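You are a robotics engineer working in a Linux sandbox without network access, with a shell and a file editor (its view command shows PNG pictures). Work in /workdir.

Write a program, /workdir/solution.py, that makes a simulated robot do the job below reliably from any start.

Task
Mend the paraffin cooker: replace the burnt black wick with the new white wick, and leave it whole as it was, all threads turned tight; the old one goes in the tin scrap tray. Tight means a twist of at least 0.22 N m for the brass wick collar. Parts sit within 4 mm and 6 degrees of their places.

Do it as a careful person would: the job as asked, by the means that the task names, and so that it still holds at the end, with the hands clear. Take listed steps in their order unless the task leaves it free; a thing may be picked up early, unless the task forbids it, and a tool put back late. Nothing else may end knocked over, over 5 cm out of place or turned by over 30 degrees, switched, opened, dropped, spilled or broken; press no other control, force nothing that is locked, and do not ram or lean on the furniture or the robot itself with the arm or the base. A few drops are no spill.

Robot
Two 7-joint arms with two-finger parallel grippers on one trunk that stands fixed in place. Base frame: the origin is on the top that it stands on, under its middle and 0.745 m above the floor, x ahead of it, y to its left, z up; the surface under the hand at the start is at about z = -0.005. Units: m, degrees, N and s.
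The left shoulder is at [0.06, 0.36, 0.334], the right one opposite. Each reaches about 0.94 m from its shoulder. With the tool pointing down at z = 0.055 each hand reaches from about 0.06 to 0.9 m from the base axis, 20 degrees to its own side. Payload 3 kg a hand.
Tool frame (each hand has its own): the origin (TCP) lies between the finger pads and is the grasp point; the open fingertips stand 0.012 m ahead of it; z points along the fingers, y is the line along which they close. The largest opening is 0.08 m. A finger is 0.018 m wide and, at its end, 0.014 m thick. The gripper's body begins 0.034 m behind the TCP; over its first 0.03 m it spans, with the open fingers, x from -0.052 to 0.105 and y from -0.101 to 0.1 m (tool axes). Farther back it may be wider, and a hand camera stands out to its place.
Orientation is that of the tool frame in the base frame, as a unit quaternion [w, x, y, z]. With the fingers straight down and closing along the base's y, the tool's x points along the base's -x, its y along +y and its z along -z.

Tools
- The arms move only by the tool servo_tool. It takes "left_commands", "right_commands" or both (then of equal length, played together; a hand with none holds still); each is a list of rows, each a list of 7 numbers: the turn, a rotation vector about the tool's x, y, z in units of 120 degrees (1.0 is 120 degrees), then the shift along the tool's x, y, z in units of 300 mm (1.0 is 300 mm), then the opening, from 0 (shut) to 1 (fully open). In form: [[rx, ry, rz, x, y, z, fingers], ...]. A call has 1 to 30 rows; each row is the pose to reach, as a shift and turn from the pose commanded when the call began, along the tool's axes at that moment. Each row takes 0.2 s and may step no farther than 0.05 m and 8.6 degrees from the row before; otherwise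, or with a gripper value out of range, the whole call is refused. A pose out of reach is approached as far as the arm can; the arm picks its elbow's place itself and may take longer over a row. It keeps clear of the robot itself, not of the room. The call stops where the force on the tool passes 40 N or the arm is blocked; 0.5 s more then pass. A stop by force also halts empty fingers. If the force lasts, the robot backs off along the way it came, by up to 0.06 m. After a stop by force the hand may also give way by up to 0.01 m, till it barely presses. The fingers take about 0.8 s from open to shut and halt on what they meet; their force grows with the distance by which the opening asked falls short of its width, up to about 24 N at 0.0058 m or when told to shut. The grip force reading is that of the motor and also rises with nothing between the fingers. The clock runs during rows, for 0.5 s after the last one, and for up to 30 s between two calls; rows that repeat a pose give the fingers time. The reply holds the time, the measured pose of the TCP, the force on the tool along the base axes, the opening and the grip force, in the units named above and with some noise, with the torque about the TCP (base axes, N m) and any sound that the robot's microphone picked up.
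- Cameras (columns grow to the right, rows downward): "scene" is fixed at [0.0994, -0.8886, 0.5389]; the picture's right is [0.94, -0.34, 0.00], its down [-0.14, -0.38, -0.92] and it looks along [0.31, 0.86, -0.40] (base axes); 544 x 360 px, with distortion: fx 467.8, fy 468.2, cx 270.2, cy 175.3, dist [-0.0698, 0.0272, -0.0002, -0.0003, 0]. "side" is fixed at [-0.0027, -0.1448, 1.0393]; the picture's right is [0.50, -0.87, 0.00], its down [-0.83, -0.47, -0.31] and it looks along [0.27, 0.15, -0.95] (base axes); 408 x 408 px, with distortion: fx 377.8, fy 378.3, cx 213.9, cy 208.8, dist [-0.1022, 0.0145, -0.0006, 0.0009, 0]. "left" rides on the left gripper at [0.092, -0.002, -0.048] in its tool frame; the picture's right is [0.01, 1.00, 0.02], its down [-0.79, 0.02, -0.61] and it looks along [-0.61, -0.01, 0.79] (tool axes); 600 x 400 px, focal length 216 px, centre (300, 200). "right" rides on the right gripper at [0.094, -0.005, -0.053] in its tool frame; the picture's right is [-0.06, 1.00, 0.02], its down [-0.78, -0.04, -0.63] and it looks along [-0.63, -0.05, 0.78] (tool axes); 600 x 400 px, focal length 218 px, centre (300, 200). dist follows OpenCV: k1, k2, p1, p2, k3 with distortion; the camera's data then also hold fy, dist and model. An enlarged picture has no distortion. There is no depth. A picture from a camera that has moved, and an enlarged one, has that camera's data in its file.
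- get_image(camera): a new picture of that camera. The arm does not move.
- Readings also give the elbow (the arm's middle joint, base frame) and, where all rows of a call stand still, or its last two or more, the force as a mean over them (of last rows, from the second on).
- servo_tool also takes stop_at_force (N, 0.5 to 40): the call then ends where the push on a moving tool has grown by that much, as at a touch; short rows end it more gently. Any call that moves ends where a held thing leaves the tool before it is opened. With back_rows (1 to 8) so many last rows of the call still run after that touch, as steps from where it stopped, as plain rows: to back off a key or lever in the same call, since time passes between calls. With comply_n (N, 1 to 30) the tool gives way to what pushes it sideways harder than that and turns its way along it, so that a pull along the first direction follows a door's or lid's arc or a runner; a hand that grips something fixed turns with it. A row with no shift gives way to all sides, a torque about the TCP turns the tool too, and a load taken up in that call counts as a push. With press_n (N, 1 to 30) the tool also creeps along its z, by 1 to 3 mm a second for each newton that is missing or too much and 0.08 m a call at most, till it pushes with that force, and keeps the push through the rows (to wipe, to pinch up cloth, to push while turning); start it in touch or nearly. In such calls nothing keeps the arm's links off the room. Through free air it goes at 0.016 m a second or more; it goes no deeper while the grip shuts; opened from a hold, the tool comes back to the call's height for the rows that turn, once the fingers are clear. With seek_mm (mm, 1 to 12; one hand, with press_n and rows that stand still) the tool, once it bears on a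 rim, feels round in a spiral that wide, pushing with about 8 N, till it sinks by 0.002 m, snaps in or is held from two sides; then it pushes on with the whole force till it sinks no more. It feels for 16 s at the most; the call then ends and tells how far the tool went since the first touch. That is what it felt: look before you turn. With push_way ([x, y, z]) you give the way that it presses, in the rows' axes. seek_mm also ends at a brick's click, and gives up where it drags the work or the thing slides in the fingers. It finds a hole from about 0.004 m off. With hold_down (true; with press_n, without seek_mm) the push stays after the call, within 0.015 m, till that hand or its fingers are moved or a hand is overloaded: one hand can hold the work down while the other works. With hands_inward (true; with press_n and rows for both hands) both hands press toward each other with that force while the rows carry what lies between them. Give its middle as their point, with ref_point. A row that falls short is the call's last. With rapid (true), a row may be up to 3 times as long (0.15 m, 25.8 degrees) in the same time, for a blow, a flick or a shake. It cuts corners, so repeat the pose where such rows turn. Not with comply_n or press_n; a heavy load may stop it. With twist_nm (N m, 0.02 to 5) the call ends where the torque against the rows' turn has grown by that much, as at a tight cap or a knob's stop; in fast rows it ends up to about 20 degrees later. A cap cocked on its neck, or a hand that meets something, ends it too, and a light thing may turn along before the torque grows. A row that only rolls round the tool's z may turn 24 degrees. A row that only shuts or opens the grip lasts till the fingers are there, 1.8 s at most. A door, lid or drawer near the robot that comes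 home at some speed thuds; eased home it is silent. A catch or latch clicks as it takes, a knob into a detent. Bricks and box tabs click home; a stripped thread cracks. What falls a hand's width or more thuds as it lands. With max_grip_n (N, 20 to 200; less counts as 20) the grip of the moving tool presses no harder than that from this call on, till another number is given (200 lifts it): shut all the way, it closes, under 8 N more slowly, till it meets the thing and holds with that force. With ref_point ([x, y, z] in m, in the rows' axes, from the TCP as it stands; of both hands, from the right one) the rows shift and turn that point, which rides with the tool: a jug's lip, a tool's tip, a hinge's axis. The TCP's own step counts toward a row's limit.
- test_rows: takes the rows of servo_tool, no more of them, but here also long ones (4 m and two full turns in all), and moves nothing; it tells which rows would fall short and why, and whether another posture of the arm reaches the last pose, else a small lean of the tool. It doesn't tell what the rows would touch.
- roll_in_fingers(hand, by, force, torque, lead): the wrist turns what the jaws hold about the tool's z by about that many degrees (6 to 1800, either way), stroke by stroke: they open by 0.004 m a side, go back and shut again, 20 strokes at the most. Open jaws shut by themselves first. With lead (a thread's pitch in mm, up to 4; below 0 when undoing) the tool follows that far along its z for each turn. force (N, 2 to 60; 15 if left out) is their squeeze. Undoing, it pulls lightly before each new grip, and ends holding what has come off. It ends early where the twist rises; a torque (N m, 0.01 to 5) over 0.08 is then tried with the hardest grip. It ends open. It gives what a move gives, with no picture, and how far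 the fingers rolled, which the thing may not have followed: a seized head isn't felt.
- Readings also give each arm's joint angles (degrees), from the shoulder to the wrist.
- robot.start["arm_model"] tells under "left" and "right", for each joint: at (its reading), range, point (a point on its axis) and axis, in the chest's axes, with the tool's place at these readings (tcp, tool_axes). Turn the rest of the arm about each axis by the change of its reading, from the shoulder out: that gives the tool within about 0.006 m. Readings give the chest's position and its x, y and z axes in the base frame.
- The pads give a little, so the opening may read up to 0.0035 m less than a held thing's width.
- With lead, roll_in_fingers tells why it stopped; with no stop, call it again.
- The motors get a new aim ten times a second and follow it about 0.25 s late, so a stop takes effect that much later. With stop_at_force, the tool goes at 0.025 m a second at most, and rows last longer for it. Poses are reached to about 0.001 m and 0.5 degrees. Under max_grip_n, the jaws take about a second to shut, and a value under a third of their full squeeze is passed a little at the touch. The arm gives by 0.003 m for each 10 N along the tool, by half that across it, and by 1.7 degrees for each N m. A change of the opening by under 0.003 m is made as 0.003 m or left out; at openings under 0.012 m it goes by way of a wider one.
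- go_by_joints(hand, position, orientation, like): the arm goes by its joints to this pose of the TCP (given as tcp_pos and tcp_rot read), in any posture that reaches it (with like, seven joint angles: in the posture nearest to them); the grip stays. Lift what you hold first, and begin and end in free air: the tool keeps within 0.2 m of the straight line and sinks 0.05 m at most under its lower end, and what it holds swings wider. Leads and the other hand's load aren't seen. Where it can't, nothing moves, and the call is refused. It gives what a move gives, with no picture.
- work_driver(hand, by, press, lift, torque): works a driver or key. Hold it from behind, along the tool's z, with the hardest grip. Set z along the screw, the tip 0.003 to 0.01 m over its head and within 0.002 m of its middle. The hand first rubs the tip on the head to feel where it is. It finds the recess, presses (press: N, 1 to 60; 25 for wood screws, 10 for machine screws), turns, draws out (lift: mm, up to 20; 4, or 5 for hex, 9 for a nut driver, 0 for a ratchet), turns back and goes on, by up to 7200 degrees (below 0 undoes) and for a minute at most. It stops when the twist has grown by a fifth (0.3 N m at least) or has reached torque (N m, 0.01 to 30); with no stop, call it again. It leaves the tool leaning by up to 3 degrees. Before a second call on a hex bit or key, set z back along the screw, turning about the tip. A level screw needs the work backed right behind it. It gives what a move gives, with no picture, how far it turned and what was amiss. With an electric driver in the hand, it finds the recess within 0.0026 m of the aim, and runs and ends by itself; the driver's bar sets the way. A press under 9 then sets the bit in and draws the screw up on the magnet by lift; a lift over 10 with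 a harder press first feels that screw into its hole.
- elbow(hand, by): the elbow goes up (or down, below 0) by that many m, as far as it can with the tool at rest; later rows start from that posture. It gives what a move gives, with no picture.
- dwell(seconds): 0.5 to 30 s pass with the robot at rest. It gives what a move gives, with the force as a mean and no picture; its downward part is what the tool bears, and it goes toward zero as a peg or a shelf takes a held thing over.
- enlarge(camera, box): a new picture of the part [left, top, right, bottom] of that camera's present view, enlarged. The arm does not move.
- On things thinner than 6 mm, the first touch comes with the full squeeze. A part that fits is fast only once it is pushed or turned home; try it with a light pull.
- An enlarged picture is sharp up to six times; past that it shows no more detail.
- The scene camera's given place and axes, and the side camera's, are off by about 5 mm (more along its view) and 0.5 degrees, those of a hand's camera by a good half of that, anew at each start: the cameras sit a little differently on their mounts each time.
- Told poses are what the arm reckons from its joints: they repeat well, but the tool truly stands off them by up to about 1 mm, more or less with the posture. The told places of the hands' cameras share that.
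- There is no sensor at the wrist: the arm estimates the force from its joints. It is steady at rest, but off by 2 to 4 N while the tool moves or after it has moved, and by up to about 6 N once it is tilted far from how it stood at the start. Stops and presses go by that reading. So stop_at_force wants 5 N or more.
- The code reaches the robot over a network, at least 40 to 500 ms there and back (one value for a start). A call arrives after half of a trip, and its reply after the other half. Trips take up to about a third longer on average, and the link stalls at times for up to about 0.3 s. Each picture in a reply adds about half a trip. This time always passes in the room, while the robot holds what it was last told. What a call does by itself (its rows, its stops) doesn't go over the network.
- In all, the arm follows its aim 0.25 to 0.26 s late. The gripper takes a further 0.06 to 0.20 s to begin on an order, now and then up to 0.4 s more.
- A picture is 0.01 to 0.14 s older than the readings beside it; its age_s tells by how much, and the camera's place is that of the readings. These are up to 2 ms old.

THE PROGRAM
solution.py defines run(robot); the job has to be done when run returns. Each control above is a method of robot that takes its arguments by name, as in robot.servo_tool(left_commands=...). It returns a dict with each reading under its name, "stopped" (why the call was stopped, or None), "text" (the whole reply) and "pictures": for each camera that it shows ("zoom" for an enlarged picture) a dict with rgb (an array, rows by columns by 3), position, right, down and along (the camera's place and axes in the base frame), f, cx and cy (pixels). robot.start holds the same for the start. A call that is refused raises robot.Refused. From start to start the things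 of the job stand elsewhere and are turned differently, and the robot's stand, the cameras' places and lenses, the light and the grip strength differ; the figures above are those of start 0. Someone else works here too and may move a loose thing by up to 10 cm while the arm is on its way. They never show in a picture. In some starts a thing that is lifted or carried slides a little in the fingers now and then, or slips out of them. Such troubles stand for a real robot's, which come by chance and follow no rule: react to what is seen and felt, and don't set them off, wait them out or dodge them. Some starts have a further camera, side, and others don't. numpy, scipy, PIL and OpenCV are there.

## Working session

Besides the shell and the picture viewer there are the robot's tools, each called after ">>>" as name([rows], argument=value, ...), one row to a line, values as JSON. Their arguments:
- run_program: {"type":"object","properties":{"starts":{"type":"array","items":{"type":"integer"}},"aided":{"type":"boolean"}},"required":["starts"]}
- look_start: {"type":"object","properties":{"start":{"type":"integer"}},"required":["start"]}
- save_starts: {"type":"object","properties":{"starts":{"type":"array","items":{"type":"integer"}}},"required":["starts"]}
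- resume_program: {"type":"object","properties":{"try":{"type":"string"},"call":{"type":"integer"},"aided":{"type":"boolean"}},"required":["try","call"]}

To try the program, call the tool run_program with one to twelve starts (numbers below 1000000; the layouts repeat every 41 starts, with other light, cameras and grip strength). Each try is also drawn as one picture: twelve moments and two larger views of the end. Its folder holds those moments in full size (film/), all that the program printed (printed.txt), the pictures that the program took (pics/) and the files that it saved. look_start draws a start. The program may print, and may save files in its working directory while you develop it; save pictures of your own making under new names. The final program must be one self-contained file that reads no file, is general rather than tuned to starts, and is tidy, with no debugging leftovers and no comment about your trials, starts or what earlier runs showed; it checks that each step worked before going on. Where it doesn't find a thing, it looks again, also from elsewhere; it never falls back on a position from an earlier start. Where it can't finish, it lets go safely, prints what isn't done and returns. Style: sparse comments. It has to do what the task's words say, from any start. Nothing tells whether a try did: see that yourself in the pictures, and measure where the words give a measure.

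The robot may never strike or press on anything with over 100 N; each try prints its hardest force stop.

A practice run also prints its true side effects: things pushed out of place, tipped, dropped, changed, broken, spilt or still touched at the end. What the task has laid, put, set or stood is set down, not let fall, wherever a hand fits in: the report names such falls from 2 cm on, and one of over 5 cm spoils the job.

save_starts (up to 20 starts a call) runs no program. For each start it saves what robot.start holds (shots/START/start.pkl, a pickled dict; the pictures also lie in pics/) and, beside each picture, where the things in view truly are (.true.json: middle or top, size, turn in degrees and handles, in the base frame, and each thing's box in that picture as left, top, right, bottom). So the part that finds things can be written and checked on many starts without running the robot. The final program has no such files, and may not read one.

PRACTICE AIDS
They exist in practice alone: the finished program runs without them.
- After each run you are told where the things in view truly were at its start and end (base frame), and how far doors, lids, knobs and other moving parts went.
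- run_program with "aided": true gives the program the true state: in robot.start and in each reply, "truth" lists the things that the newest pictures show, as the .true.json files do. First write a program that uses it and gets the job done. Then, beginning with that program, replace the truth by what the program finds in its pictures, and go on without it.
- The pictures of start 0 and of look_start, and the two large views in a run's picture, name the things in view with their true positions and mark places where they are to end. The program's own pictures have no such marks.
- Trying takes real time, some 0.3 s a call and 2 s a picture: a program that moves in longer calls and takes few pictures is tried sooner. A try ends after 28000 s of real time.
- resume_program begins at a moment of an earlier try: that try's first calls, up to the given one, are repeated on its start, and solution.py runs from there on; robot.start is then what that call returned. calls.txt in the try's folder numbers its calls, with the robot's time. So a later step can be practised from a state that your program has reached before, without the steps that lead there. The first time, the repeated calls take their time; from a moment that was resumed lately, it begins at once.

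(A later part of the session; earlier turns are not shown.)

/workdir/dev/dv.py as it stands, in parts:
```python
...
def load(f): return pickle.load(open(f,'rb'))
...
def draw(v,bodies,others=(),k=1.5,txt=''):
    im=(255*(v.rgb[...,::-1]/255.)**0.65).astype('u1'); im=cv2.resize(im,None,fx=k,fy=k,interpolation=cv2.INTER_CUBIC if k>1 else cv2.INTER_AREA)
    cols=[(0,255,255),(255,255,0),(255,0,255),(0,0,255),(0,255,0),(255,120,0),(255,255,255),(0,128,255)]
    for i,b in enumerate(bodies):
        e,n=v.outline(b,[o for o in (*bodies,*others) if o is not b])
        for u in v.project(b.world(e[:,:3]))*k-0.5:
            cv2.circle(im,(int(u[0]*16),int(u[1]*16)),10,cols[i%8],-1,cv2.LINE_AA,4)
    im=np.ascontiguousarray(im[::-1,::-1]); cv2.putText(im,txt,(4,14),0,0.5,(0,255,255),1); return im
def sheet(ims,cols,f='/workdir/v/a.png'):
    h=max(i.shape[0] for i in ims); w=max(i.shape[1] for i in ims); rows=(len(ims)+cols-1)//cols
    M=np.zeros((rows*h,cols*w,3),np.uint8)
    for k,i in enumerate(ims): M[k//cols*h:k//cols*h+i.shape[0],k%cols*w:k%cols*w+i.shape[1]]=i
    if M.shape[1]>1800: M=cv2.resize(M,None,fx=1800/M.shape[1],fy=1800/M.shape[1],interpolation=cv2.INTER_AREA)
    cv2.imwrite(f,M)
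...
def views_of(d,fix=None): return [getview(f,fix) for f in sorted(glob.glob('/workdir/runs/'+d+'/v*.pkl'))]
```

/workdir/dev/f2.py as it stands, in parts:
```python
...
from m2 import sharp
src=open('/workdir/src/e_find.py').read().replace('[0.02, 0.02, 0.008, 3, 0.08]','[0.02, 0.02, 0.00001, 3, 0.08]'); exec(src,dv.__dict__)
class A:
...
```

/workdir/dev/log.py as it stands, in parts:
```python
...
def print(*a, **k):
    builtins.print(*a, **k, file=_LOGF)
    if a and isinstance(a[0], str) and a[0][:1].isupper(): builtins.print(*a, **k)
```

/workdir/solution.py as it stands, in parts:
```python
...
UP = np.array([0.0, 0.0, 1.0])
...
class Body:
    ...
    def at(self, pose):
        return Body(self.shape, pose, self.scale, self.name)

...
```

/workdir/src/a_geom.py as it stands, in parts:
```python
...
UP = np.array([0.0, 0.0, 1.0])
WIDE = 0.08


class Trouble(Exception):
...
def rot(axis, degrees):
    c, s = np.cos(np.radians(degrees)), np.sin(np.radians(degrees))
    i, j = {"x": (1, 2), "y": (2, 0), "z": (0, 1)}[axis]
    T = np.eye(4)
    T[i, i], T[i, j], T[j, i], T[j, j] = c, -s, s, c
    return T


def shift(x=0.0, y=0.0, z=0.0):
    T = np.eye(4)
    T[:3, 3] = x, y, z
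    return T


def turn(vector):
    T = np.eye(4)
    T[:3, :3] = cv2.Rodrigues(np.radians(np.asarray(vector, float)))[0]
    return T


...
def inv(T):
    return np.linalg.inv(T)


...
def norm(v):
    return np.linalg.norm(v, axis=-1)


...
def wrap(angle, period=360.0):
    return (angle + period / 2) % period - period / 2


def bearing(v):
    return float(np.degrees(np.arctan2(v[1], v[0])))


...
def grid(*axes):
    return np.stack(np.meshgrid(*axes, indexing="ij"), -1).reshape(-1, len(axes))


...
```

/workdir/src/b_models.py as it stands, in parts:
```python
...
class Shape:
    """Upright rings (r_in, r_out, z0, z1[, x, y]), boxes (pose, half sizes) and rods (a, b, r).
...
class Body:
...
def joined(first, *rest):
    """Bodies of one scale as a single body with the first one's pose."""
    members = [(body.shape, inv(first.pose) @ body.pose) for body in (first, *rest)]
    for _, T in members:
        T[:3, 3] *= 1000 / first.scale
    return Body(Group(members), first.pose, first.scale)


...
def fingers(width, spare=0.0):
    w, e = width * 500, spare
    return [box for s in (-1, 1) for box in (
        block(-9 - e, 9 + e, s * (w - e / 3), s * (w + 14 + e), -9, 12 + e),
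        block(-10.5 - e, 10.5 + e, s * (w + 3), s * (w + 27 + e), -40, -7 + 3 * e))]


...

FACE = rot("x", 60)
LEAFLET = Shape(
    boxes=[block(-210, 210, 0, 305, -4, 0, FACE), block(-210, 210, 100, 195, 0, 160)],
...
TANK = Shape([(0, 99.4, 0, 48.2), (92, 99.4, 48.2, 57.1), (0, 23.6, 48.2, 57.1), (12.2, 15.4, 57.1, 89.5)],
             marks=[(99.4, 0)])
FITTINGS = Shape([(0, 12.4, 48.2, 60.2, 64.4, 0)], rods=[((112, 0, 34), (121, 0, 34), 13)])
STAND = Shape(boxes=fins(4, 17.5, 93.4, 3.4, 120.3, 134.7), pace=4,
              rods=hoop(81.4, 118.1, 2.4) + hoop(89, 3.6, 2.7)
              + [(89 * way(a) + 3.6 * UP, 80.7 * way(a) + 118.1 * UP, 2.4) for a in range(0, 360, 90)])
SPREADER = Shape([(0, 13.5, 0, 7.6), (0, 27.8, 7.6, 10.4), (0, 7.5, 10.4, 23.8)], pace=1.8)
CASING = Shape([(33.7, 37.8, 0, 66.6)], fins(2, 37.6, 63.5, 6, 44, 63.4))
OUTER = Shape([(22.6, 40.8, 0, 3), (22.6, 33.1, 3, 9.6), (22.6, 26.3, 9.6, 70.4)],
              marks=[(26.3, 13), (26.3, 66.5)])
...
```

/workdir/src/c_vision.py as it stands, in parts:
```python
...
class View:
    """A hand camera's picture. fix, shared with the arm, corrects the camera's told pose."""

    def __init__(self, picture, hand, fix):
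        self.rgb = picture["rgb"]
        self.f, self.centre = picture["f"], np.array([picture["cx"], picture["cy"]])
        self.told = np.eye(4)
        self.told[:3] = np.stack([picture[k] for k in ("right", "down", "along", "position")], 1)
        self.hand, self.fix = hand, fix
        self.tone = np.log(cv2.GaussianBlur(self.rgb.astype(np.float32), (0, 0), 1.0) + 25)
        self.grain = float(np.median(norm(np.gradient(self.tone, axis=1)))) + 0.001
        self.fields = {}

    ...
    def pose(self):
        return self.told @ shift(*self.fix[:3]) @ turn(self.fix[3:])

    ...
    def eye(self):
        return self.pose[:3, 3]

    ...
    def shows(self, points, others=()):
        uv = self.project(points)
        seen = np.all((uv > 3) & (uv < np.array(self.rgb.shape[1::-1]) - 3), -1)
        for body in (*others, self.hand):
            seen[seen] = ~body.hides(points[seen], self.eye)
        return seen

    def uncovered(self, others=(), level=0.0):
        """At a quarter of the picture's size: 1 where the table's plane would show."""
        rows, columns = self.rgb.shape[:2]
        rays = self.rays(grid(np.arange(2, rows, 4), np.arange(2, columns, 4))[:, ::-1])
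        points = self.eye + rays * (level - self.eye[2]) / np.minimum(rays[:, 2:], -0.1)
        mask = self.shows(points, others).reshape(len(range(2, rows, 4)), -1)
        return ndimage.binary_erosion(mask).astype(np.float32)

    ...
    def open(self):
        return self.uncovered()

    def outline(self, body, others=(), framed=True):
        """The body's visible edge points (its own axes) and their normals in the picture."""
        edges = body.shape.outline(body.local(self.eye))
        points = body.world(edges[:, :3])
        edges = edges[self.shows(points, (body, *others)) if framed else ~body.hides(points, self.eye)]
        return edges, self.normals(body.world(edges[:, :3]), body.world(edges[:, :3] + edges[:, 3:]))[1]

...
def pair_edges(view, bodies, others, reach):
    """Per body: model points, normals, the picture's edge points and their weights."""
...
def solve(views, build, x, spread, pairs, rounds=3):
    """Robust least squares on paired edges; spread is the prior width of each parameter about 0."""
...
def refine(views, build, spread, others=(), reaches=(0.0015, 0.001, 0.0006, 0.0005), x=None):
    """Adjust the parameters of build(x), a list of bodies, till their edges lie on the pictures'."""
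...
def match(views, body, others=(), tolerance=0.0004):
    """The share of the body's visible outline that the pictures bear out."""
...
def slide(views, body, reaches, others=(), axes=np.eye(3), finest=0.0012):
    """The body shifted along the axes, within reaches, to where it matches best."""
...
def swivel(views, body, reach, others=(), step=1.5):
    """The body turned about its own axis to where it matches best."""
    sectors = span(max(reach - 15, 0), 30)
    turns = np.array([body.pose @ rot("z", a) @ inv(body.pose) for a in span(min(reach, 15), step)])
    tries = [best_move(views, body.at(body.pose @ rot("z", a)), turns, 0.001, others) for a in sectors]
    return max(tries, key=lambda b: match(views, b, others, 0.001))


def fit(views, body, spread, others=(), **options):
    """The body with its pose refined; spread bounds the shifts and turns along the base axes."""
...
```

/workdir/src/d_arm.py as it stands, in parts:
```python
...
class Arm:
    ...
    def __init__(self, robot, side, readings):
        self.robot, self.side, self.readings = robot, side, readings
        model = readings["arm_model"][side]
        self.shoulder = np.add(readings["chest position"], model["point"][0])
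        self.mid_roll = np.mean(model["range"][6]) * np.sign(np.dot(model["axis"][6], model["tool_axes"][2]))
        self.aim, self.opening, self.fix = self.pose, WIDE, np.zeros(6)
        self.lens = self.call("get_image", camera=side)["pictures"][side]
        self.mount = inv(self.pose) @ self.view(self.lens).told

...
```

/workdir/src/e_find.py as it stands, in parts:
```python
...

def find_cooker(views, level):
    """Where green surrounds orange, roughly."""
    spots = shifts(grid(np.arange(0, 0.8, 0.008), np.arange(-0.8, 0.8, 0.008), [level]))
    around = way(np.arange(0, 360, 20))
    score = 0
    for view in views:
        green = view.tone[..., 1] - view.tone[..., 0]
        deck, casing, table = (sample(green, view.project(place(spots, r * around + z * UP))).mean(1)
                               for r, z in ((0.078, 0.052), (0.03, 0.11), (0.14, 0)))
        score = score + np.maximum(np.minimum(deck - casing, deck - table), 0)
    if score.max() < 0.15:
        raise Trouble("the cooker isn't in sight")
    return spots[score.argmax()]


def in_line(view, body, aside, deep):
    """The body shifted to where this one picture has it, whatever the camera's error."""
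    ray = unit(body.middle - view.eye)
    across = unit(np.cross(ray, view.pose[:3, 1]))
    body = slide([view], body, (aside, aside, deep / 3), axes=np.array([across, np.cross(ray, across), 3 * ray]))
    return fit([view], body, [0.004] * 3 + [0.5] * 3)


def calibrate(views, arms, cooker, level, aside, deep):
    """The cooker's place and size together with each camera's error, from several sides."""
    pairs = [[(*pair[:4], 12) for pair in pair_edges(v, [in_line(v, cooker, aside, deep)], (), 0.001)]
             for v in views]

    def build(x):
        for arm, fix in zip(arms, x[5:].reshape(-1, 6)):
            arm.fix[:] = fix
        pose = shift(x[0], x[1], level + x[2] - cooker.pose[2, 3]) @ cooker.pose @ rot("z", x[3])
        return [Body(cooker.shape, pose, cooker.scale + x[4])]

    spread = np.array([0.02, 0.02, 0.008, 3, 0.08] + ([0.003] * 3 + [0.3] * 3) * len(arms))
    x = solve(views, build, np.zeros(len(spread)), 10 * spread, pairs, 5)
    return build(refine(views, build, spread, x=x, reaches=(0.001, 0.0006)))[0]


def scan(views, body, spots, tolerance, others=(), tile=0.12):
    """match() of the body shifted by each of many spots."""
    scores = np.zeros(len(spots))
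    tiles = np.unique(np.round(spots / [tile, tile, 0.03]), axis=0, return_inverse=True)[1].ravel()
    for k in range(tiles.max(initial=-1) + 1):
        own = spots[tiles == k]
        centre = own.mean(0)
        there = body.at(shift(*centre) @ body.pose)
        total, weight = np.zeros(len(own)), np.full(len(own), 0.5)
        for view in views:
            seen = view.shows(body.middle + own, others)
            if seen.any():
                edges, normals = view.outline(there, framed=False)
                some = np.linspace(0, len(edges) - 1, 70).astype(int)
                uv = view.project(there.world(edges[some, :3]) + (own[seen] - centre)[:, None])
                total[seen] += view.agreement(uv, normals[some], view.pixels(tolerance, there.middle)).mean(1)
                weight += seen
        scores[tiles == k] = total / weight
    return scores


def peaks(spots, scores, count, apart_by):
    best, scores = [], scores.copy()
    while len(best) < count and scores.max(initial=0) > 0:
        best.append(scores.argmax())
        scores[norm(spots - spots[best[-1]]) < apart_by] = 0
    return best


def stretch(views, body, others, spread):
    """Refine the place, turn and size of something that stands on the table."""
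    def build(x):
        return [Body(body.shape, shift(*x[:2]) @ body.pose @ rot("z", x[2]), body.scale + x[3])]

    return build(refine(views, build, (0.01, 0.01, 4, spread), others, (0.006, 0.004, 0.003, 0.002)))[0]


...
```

```bash
cd /workdir && python3 - <<'E'
import re
p='src/c_vision.py'; s=open(p).read()
s=s.replace('''    """A hand camera's picture. fix, shared with the arm, corrects the camera's told pose."""
''','''    """A hand camera's picture. fix, shared with the arm, shifts and turns the camera about the TCP."""
''')
s=s.replace('''        self.told = np.eye(4)
        self.told[:3] = np.stack([picture[k] for k in ("right", "down", "along", "position")], 1)
        self.hand, self.fix = hand, fix
''','''        told = np.eye(4)
        told[:3] = np.stack([picture[k] for k in ("right", "down", "along", "position")], 1)
        self.hand, self.fix, self.mount = hand, fix, inv(hand.pose) @ told
''')
s=s.replace("return self.told @ shift(*self.fix[:3]) @ turn(self.fix[3:])","return self.hand.pose @ shift(*self.fix[:3]) @ turn(self.fix[3:]) @ self.mount")
open(p,'w').write(s)
p='src/d_arm.py'; s=open(p).read()
s=s.replace("self.mount = inv(self.pose) @ self.view(self.lens).told","self.mount = self.view(self.lens).mount")
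open(p,'w').write(s)
p='src/b_models.py'; s=open(p).read()
s=s.replace('''FACE = rot("x", 60)
''','''PADS = Shape([(0, 1, -51, -50)], pace=1, lines=[np.array(line) * [1, s, 1] for s in (-1, 1) for line in (
    [(9, 49.15, -5.7), (9, 49.15, 9.5)], [(9, 54.2, -5.7), (9, 54.2, 9.5)], [(9, 40, 9.5), (9, 54.2, 9.5)],
    [(9, 40, -5.7), (9, 49.15, -5.7)], [(-9, 40, -5.15), (-9, 49.15, -5.15)])])
COOKER = Shape([(0, 99.4, 0, 48.2), (92, 99.4, 48.2, 57.1), (33.7, 37.8, 74.8, 141.4), (0, 27.8, 74.8, 147.5),
                (78, 83, 164, 168.5)], marks=[(99.4, 0)])
FACE = rot("x", 60)
''')
open(p,'w').write(s)
p='src/e_find.py'; s=open(p).read()
a=s.index('def calibrate('); b=s.index('def scan(')
s=s[:a]+'''def pad_offset(views):
    """The camera's shift that puts the open fingers where the pictures have them."""
    offsets = []
    for view in views:
        pads = slide([view], Body(PADS, view.hand.pose), (0.009, 0.009, 0.007), axes=view.pose[:3, :3].T * [[1], [1], [2]])
        pads = fit([view], pads, [0.003] * 3 + [0] * 3, reaches=(0.001, 0.0005, 0.0003))
        offsets.append(view.fix[:3] - (inv(view.hand.pose) @ pads.pose)[:3, 3])
    return np.median(offsets, 0)


def calibrate(views, cooker, aside, deep):
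    """The cooker's place and size together with each camera's error, from several sides."""
    fixes = list({id(view.fix): view.fix for view in views}.values())
    for fix in fixes:
        fix[:3] = pad_offset([view for view in views if view.fix is fix])
    by_pads = np.array(fixes) * [1, 1, 1, 0, 0, 0]
    pairs = [[(*pair[:4], 12) for pair in pair_edges(v, [in_line(v, cooker, aside, deep)], (), 0.001)]
             for v in views]

    def build(x):
        for fix, value in zip(fixes, by_pads + x[5:].reshape(-1, 6)):
            fix[:] = value
        pose = shift(x[0], x[1], TOP + x[2] - cooker.pose[2, 3]) @ cooker.pose @ rot("z", x[3])
        return [Body(cooker.shape, pose, cooker.scale + x[4])]

    spread = np.array([0.02, 0.02, 0.008, 3, 0.08] + ([0.0005] * 3 + [0.3] * 3) * len(fixes))
    x = solve(views, build, np.zeros(len(spread)), 10 * spread, pairs, 5)
    return build(refine(views, build, spread, x=x, reaches=(0.001, 0.0006)))[0]


'''+s[b:]
s=s.replace("def find_cooker(views, level):","def find_cooker(views):").replace("0.008), [level]))","0.008), [TOP]))")
open(p,'w').write(s)
p='src/a_geom.py'; s=open(p).read()
s=s.replace("WIDE = 0.08\n","WIDE = 0.08\nTOP = -0.005\n")
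open(p,'w').write(s)
p='src/c_vision.py'; s=open(p).read()
s=s.replace('''        for body in (*others, self.hand):
            seen[seen]''','''        for body in others:
            seen[seen]''')
s=s.replace("mask = self.shows(points, others)","mask = self.shows(points, (self.hand, *others))")
s=s.replace('''        edges = edges[self.shows(points, (body, *others)) if framed''','''        covers = () if body.shape is PADS else (body, self.hand, *others)
        edges = edges[self.shows(points, covers) if framed''')
open(p,'w').write(s)
p='src/e_find.py'; s=open(p).read()
s=s.replace("seen = view.shows(body.middle + own, others)","seen = view.shows(body.middle + own, (view.hand, *others))")
open(p,'w').write(s)
p='src/b_models.py'; s=open(p).read()
s=s.replace("PADS = Shape([(0, 1, -51, -50)], pace=1,","PADS = Shape(boxes=fingers(WIDE), pace=1,")
open(p,'w').write(s)
E
cat > dev/p2.py <<'E'
from dv import *
for d in sorted(glob.glob('/workdir/runs/013*'))[int(sys.argv[1]):int(sys.argv[2])]:
    fx={'left':np.zeros(6),'right':np.zeros(6)}
    vs=views_of(d.split('/')[-1],fx); T=vs[-1].T
    t0=time.time()
    P=find_cooker(vs[2:4]); t=T['green paraffin cooker tank']; C=np.array([*t['centre'][:2],t['foot_top_z'][0]])
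    e0=(P[:3,3]-C)*1000
    c=calibrate(vs[2:4],Body(COOKER,P,1.03),0.04,0.05)
    e1=(c.pose[:3,3]-C)*1000; s1=c.scale; t1=time.time(); f1=[(f*([1000]*3+[1]*3)).round(1) for f in fx.values()]
    close=vs[4::2]
    c=calibrate(vs[2:4]+close,c,0.01,0.015); s=c.scale
    mk=lambda sh,z:Body(sh,c.pose@shift(z=z*s/1000),s)
    tank=mk(TANK,0); core=[tank,mk(SPREADER,137.1),mk(OUTER,71.9)]
    st=swivel(close,mk(STAND,48.2),45,[c]); ca=swivel(close,mk(CASING,74.8),90,core+[st]); fi=swivel(close,mk(FITTINGS,0),180,core+[st,ca])
    w=calibrate(vs[2:4]+close,joined(fi,*core,st,ca),0.0,0.0); t2=time.time()
    y=lambda b,m,o=0:round(wrap(bearing(b.pose[:,0])-t['yaw']-o,m),1)
    print(d[-8:],e0.round(0),e1.round(0),((w.pose[:3,3]-C)*1000).round(1),'s %.3f %.3f %.3f true %.3f'%(s1,s,w.scale,min(t['size'][:2])/0.2),y(st,90),y(ca,180),y(fi,360,-45),'m',[round(match([v],w),2) for v in vs[2:4]+close],'t %.1f %.1f'%(t1-t0,t2-t1))
    print('     fix',*[(f*([1000]*3+[1]*3)).round(1) for f in fx.values()],'first',*f1)
    old=load(d+'/cal.pkl')
    pickle.dump((fx,w.pose,w.scale,*old[3:]),open(d+'/cal2.pkl','wb'))
E
cd dev; export OMP_NUM_THREADS=1 OPENBLAS_NUM_THREADS=1; (python3 p2.py 0 6 > /tmp/a.txt 2>&1 &  python3 p2.py 6 12 > /tmp/b.txt 2>&1; wait); cat /tmp/a.txt /tmp/b.txt
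```

```text
start103 [  8. -15.   3.] [ 0.  2. -2.] [ 1.   0.7 -2. ] s 0.969 0.968 0.973 true 0.970 -0.8 0.7 -0.8 m [0.69, 0.6, 0.69, 0.71, 0.7, 0.76, 0.76] t 1.0 4.6
     fix [-6.3  4.9  8.8  0.6  0.   0.1] [ 0.9  1.2 -0.9  0.1 -0.1 -0.1] first [-6.4  2.9  8.4  0.1  0.   0. ] [ 1.4  1.7 -0.7 -0.  -0.   0. ]
_start43 [-10. -23.   0.] [-0. -1. -1.] [-0.9  0.4  0.7] s 1.030 1.012 1.027 true 1.030 0.9 0.9 0.9 m [0.62, 0.65, 0.67, 0.69, 0.69, 0.7, 0.71] t 0.9 4.7
     fix [-2.9 -0.7  2.3 -0.1  0.1 -0.1] [ 5.9  0.5 -3.8 -0.3  0.  -0.2] first [-2.5 -0.6  2.   0.1 -0.1  0.1] [ 5.4  0.2 -4.5 -0.1  0.  -0. ]
_start45 [-18.  18.  -2.] [-1.  0. -3.] [0.5 0.3 0.6] s 1.002 0.984 1.001 true 1.005 -0.4 -0.4 -0.4 m [0.68, 0.6, 0.68, 0.68, 0.67, 0.72, 0.73, 0.73] t 0.9 5.4
     fix [ 0.2 -0.3  0.4  0.3 -0.2  0. ] [-3.5 -0.4  2.1 -0.1 -0.4  0.2] first [ 0.3 -0.5  0.5  0.1 -0.   0.1] [-3.5 -0.8  2.3  0.1 -0.1  0.1]
_start47 [0. 0. 2.] [-1.  2.  0.] [0.  0.2 0.1] s 0.979 0.976 0.978 true 0.980 -0.6 -0.6 -0.6 m [0.7, 0.65, 0.66, 0.68, 0.71, 0.72, 0.76, 0.75] t 0.8 6.0
     fix [-1.8  1.5  2.8  0.2 -0.1 -0.1] [-1.6 -0.3  2.5  0.1 -0.1  0.4] first [-2.   1.6  3.4  0.  -0.1  0.1] [-1.9 -0.7  2.1  0.  -0.   0.1]
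_start48 [-18. -11.   4.] [-1. -1. -1.] [-0.8  0.2 -0.8] s 0.980 0.975 0.983 true 0.980 0.3 0.3 0.3 m [0.6, 0.58, 0.66, 0.68, 0.69, 0.72, 0.69] t 0.9 4.8
     fix [-4.6 -0.4  2.7 -0.2  0.  -0.1] [-4.  -0.4  4.7 -0.3  0.1  0.1] first [-4.6  0.1  3.2  0.  -0.1  0. ] [-4.3 -0.5  4.  -0.1  0.  -0. ]
_start50 [ 4. 33.  4.] [-1.  3.  3.] [0.1 0.3 1.9] s 1.099 1.078 1.099 true 1.105 0.2 0.2 0.2 m [0.69, 0.66, 0.73, 0.72, 0.72, 0.74, 0.74, 0.74] t 0.9 5.6
     fix [ 0.4  2.  -2.2  0.  -0.1  0.2] [ 0.3 -2.6  3.6  0.2  0.1  0.6] first [ 0.4  2.  -2.  -0.1  0.   0. ] [-0.  -2.4  3.8 -0.1  0.1  0. ]
_start55 [ 0. -9. -5.] [-1.  1. -3.] [-0.1  0.2 -0.9] s 1.089 1.075 1.089 true 1.090 -0.1 -0.1 -0.1 m [0.53, 0.65, 0.7, 0.68, 0.68, 0.75, 0.66] t 0.9 4.9
     fix [ 6.   5.4 -4.9  0.  -0.3  0. ] [ 2.9 -0.9 -4.1  0.1 -0.3 -0.2] first [ 5.7  5.1 -4.9  0.  -0.  -0. ] [ 3.1 -0.7 -4.3 -0.  -0.1 -0.1]
_start57 [-17. -16.   1.] [-1.  2.  0.] [-0.7  0.7  1.6] s 1.055 1.037 1.051 true 1.055 -0.4 -0.4 -0.4 m [0.61, 0.67, 0.69, 0.7, 0.7, 0.69, 0.68, 0.69] t 0.9 5.5
     fix [ 0.5  0.7  1.5  0.1  0.1 -0.5] [ 0.8 -2.4 -0.9  0.1 -0.  -0. ] first [ 0.3  0.9  1.2 -0.   0.  -0. ] [ 1.1 -2.6 -0.8 -0.1  0.  -0.1]
_start63 [  9. -21.   0.] [1. 1. 0.] [ 0.3 -0.1  0.3] s 0.986 0.971 0.989 true 0.990 -0.8 0.7 0.7 m [0.61, 0.65, 0.71, 0.7, 0.7, 0.71, 0.7, 0.7] t 0.9 5.3
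     fix [ 0.3  1.9  7.5  0.2 -0.   0.1] [ 0.4 -1.9 -0.3  0.2 -0.1 -0.2] first [ 0.2  1.7  7.8  0.1 -0.1  0. ] [-0.1 -1.3 -0.1  0.   0.1 -0. ]
_start70 [-2.  8. -2.] [ 0. -1. -4.] [-0.2  1.1  1.1] s 1.017 0.999 1.012 true 1.015 0.2 1.7 0.2 m [0.61, 0.61, 0.63, 0.65, 0.66, 0.75, 0.72] t 0.9 4.8
     fix [ 1.9  1.6 -2.5  0.1 -0.1 -0.1] [ 2.1 -0.6  1.1 -0.2  0.1 -0.1] first [ 1.7  1.8 -2.5  0.2 -0.1  0.1] [ 2.3 -0.7  1.8 -0.   0.  -0. ]
_start77 [-2. -1.  5.] [-1. -0.  3.] [-0.7  0.1  1. ] s 1.025 1.005 1.025 true 1.030 -0.5 -0.5 -0.5 m [0.65, 0.67, 0.7, 0.71, 0.7, 0.71, 0.75, 0.68] t 0.9 6.0
     fix [-0.4  3.5 -1.6 -0.3 -0.1 -0.2] [ 3.6 -2.6 -0.1 -0.3 -0.   0.1] first [-0.2  3.  -1.3 -0.2 -0.1 -0. ] [ 3.7 -2.  -0.5 -0.4 -0.  -0.1]
_start93 [-6. -5.  5.] [-1. -0. -2.] [-0.3  0.2  0.3] s 1.052 1.044 1.041 true 1.050 -0.3 1.2 1.2 m [0.58, 0.6, 0.64, 0.64, 0.64, 0.64, 0.73, 0.62] t 1.1 5.9
     fix [ 0.8  1.6  3.4  0.  -0.2  0.1] [-4.   1.7  2.9 -0.2  0.3 -0. ] first [ 1.8  1.4  2.1  0.1 -0.   0. ] [-0.9 -0.3 -0.  -0.   0.1  0.1]
```

```bash
cd /workdir && python3 - <<'E'
p='src/e_find.py'; s=open(p).read()
a=s.index('def pad_offset('); b=s.index('def calibrate(')
s=s[:a]+'''def pad_offset(views):
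    """Where one camera's pictures have the open fingers, in the tool's axes."""
    views = [copy.copy(view) for view in views]
    for view in views:
        view.hand = view.hand.at(np.eye(4))
    pads = slide(views, Body(PADS), (0.009, 0.009, 0.007), axes=(views[0].pose[:3, :3] * [1, 1, 2]).T)
    return fit(views, pads, [0.003] * 3 + [0] * 3, reaches=(0.001, 0.0005, 0.0003)).pose[:3, 3]


'''+s[b:]
s=s.replace("fix[:3] = pad_offset(","fix[:3] -= pad_offset(")
open(p,'w').write(s)
E
cat > dev/p3.py <<'E'
from dv import *
def whole(P,s):
    mk=lambda sh,z,a=0:Body(sh,P@shift(z=z*s/1000)@rot('z',a),s)
    return joined(mk(FITTINGS,0),mk(TANK,0),mk(SPREADER,137.1),mk(OUTER,71.9),mk(STAND,48.2,45),mk(CASING,74.8,45))
ims=[]
for d in sorted(glob.glob('/workdir/runs/013*'))[int(sys.argv[1]):int(sys.argv[2])]:
    fx,P,s,LP,ls,ed=load(d+'/cal2.pkl')
    vs=views_of(d.split('/')[-1],fx); T=vs[-1].T; z0=P[2,3]
    oth=[Body(COOKER,P,s),Body(LEAFLET,LP,ls),Body(MOUNTS)]
    V=vs[:4]
    def free(step):
        g=grid(np.arange(-0.1,0.8,step),np.arange(-0.9,0.9,step),[z0])
        ok=np.all([g@n<e for n,e in (ed[0],ed[1],ed[3])]+[b.gap(g+0.02*UP)>0.012 for b in oth],0)
        return g[ok]
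    t0=time.time()
    g=free(0.004); w=Body(WICK,np.eye(4),s)
    sc=scan(V,w,g,0.002,oth); pk=peaks(g,sc,5,0.03); tw=T['new white wick']; c=np.array((tw.get('centre') or tw['top'])[:2])
    R=[fit(V,slide(V,w.at(shift(*g[k])),(0.005,0.005,0),oth),[.003,.003,0,0,0,0],oth) for k in pk]
    print(d[-8:],'wick',[(int(norm(r.pose[:2,3]-c)*1000),round(float(sc[k]),2),round(match(V,r,oth),2)) for k,r in zip(pk,R)],'%.1f'%(time.time()-t0)); t0=time.time()
    g=free(0.008); yaws=np.arange(0,180,12)
    S=np.array([scan(V,Body(TRAY,rot('z',y)),g,0.004,oth,0.2) for y in yaws]); sc=S.max(0); pk=peaks(g,sc,4,0.05); tw=T['tin scrap tray']; c=np.array((tw.get('centre') or tw['top'])[:2])
    R2=[stretch(V,Body(TRAY,shift(*g[k])@rot('z',yaws[S[:,k].argmax()])),oth,0.05) for k in pk]
    print('         tray',[(int(norm(r.pose[:2,3]-c)*1000),round(float(sc[k]),2),round(match(V,r,oth,0.0015),2)) for k,r in zip(pk,R2)],round(wrap(bearing(R2[0].pose[:,0])-tw['yaw'],180)),round(R2[0].scale,2),tw['size'],'%.1f'%(time.time()-t0))
    ims.append(draw(vs[2],[R[0],R2[0]],oth,k=1,txt=d[-8:]))
sheet(ims,3,'/workdir/v/a%s.png'%sys.argv[1])
E
cd dev; export OMP_NUM_THREADS=1 OPENBLAS_NUM_THREADS=1; ( (python3 p2.py 0 6 | grep -v fix| cut -c1-90; python3 p3.py 0 6) > /tmp/a.txt 2>&1 &  (python3 p2.py 6 12 | grep -v fix | cut -c1-90; python3 p3.py 6 12) > /tmp/b.txt 2>&1; wait); cat /tmp/a.txt /tmp/b.txt
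```

```text
start103 [  8. -15.   3.] [ 0.  2. -2.] [0.8 0.2 1.7] s 0.969 0.958 0.965 true 0.970 0.5 0
_start43 [-10. -23.   0.] [-0. -1. -1.] [-1.   0.4  0.6] s 1.030 1.012 1.027 true 1.030 -0
_start45 [-18.  18.  -2.] [-1.  0. -3.] [0.5 0.4 0.6] s 1.002 0.992 1.001 true 1.005 0.4 0
_start47 [0. 0. 2.] [-1.  2.  0.] [0.  0.2 0. ] s 0.979 0.976 0.978 true 0.980 -0.6 -0.6 0
_start48 [-18. -11.   4.] [-1. -1. -1.] [-0.8  0.2 -0.8] s 0.980 0.975 0.983 true 0.980 0.
_start50 [ 4. 33.  4.] [-1.  3.  3.] [-0.   0.3  1.9] s 1.099 1.078 1.099 true 1.105 0.7 0
start103 wick [(1, 0.6, 0.74), (285, 0.23, 0.25), (740, 0.22, 0.38), (309, 0.21, 0.23), (392, 0.18, 0.14)] 1.9
         tray [(3, 0.57, 0.69), (522, 0.38, 0.28), (323, 0.33, 0.33), (302, 0.33, 0.17)] 0 1.0 [0.107, 0.089] 5.8
_start43 wick [(1, 0.54, 0.65), (348, 0.24, 0.33), (201, 0.23, 0.36), (183, 0.21, 0.2), (292, 0.2, 0.26)] 1.8
         tray [(0, 0.56, 0.67), (416, 0.54, 0.59), (300, 0.35, 0.33), (444, 0.34, 0.48)] -1 0.99 [0.102, 0.084] 6.1
_start45 wick [(1, 0.46, 0.61), (180, 0.21, 0.28), (39, 0.21, 0.27), (187, 0.2, 0.25), (457, 0.19, 0.17)] 1.9
         tray [(2, 0.44, 0.7), (428, 0.4, 0.35), (855, 0.33, 0.44), (390, 0.32, 0.44)] 0 0.95 [0.102, 0.084] 5.4
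_start47 wick [(0, 0.59, 0.74), (152, 0.2, 0.24), (232, 0.2, 0.23), (461, 0.2, 0.3), (190, 0.19, 0.19)] 1.7
         tray [(0, 0.59, 0.75), (117, 0.33, 0.28), (93, 0.32, 0.32), (266, 0.3, 0.32)] 0 1.04 [0.109, 0.087] 5.1
_start48 wick [(1, 0.56, 0.71), (263, 0.23, 0.29), (555, 0.21, 0.29), (151, 0.21, 0.22), (154, 0.19, 0.18)] 1.8
         tray [(6, 0.67, 0.64), (117, 0.36, 0.31), (419, 0.32, 0.22), (144, 0.31, 0.34)] -5 1.01 [0.107, 0.085] 5.0
_start50 wick [(1, 0.59, 0.74), (201, 0.22, 0.06), (171, 0.2, 0.25), (447, 0.18, 0.3), (34, 0.17, 0.2)] 1.8
         tray [(7, 0.46, 0.57), (318, 0.28, 0.2), (422, 0.28, 0.23), (604, 0.28, 0.37)] -1 0.99 [0.107, 0.087] 5.3
_start55 [ 0. -9. -5.] [-1.  1. -3.] [-0.1  0.2 -1. ] s 1.089 1.075 1.089 true 1.090 -0.1 
_start57 [-17. -16.   1.] [-1.  2.  0.] [-0.7  0.5  1.4] s 1.055 1.039 1.052 true 1.055 -0
_start63 [  9. -21.   0.] [1. 1. 0.] [ 0.3 -0.   0.4] s 0.986 0.970 0.988 true 0.990 -0.9 
_start70 [-2.  8. -2.] [ 0. -1. -4.] [-0.2  1.2  1.1] s 1.016 0.999 1.012 true 1.015 -0.2 
_start77 [-2. -1.  5.] [-1. -0.  3.] [-0.7  0.1  1. ] s 1.025 1.006 1.025 true 1.030 -0.3 
_start93 [-6. -5.  5.] [-1. -0. -2.] [-0.3  0.  -0.5] s 1.052 1.052 1.050 true 1.050 0.3 0
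_start55 wick [(0, 0.49, 0.6), (636, 0.18, 0.26), (524, 0.18, 0.15), (582, 0.18, 0.24), (408, 0.18, 0.19)] 1.8
         tray [(0, 0.41, 0.52), (690, 0.3, 0.15), (199, 0.28, 0.35), (123, 0.25, 0.29)] 3 1.0 [0.104, 0.087] 6.1
_start57 wick [(2, 0.49, 0.6), (120, 0.18, 0.28), (400, 0.18, 0.1), (131, 0.18, 0.22), (216, 0.17, 0.1)] 1.6
         tray [(9, 0.58, 0.64), (295, 0.4, 0.34), (95, 0.34, 0.41), (524, 0.29, 0.25)] 0 1.0 [0.108, 0.089] 4.7
_start63 wick [(0, 0.5, 0.69), (141, 0.24, 0.26), (164, 0.2, 0.18), (561, 0.19, 0.25), (378, 0.18, 0.19)] 1.8
         tray [(0, 0.64, 0.66), (437, 0.34, 0.3), (322, 0.3, 0.4), (486, 0.3, 0.22)] 1 1.01 [0.118, 0.094, 0.024] 5.5
_start70 wick [(0, 0.45, 0.57), (181, 0.18, 0.22), (305, 0.17, 0.21), (242, 0.17, 0.19), (526, 0.17, 0.07)] 1.7
         tray [(2, 0.55, 0.61), (615, 0.3, 0.23), (413, 0.3, 0.3), (554, 0.3, 0.39)] 1 1.01 [0.109, 0.085] 5.8
_start77 wick [(0, 0.5, 0.77), (219, 0.2, 0.22), (89, 0.2, 0.27), (146, 0.17, 0.24), (104, 0.17, 0.26)] 1.7
         tray [(2, 0.44, 0.57), (766, 0.3, 0.2), (709, 0.3, 0.12), (360, 0.3, 0.31)] 4 0.98 [0.105, 0.089] 5.1
_start93 wick [(1, 0.48, 0.6), (144, 0.24, 0.28), (547, 0.22, 0.24), (220, 0.18, 0.1), (207, 0.18, 0.19)] 1.5
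         tray [(2, 0.58, 0.66), (324, 0.36, 0.12), (347, 0.31, 0.22), (95, 0.29, 0.35)] 0 0.99 [0.115, 0.095, 0.023] 4.3
```

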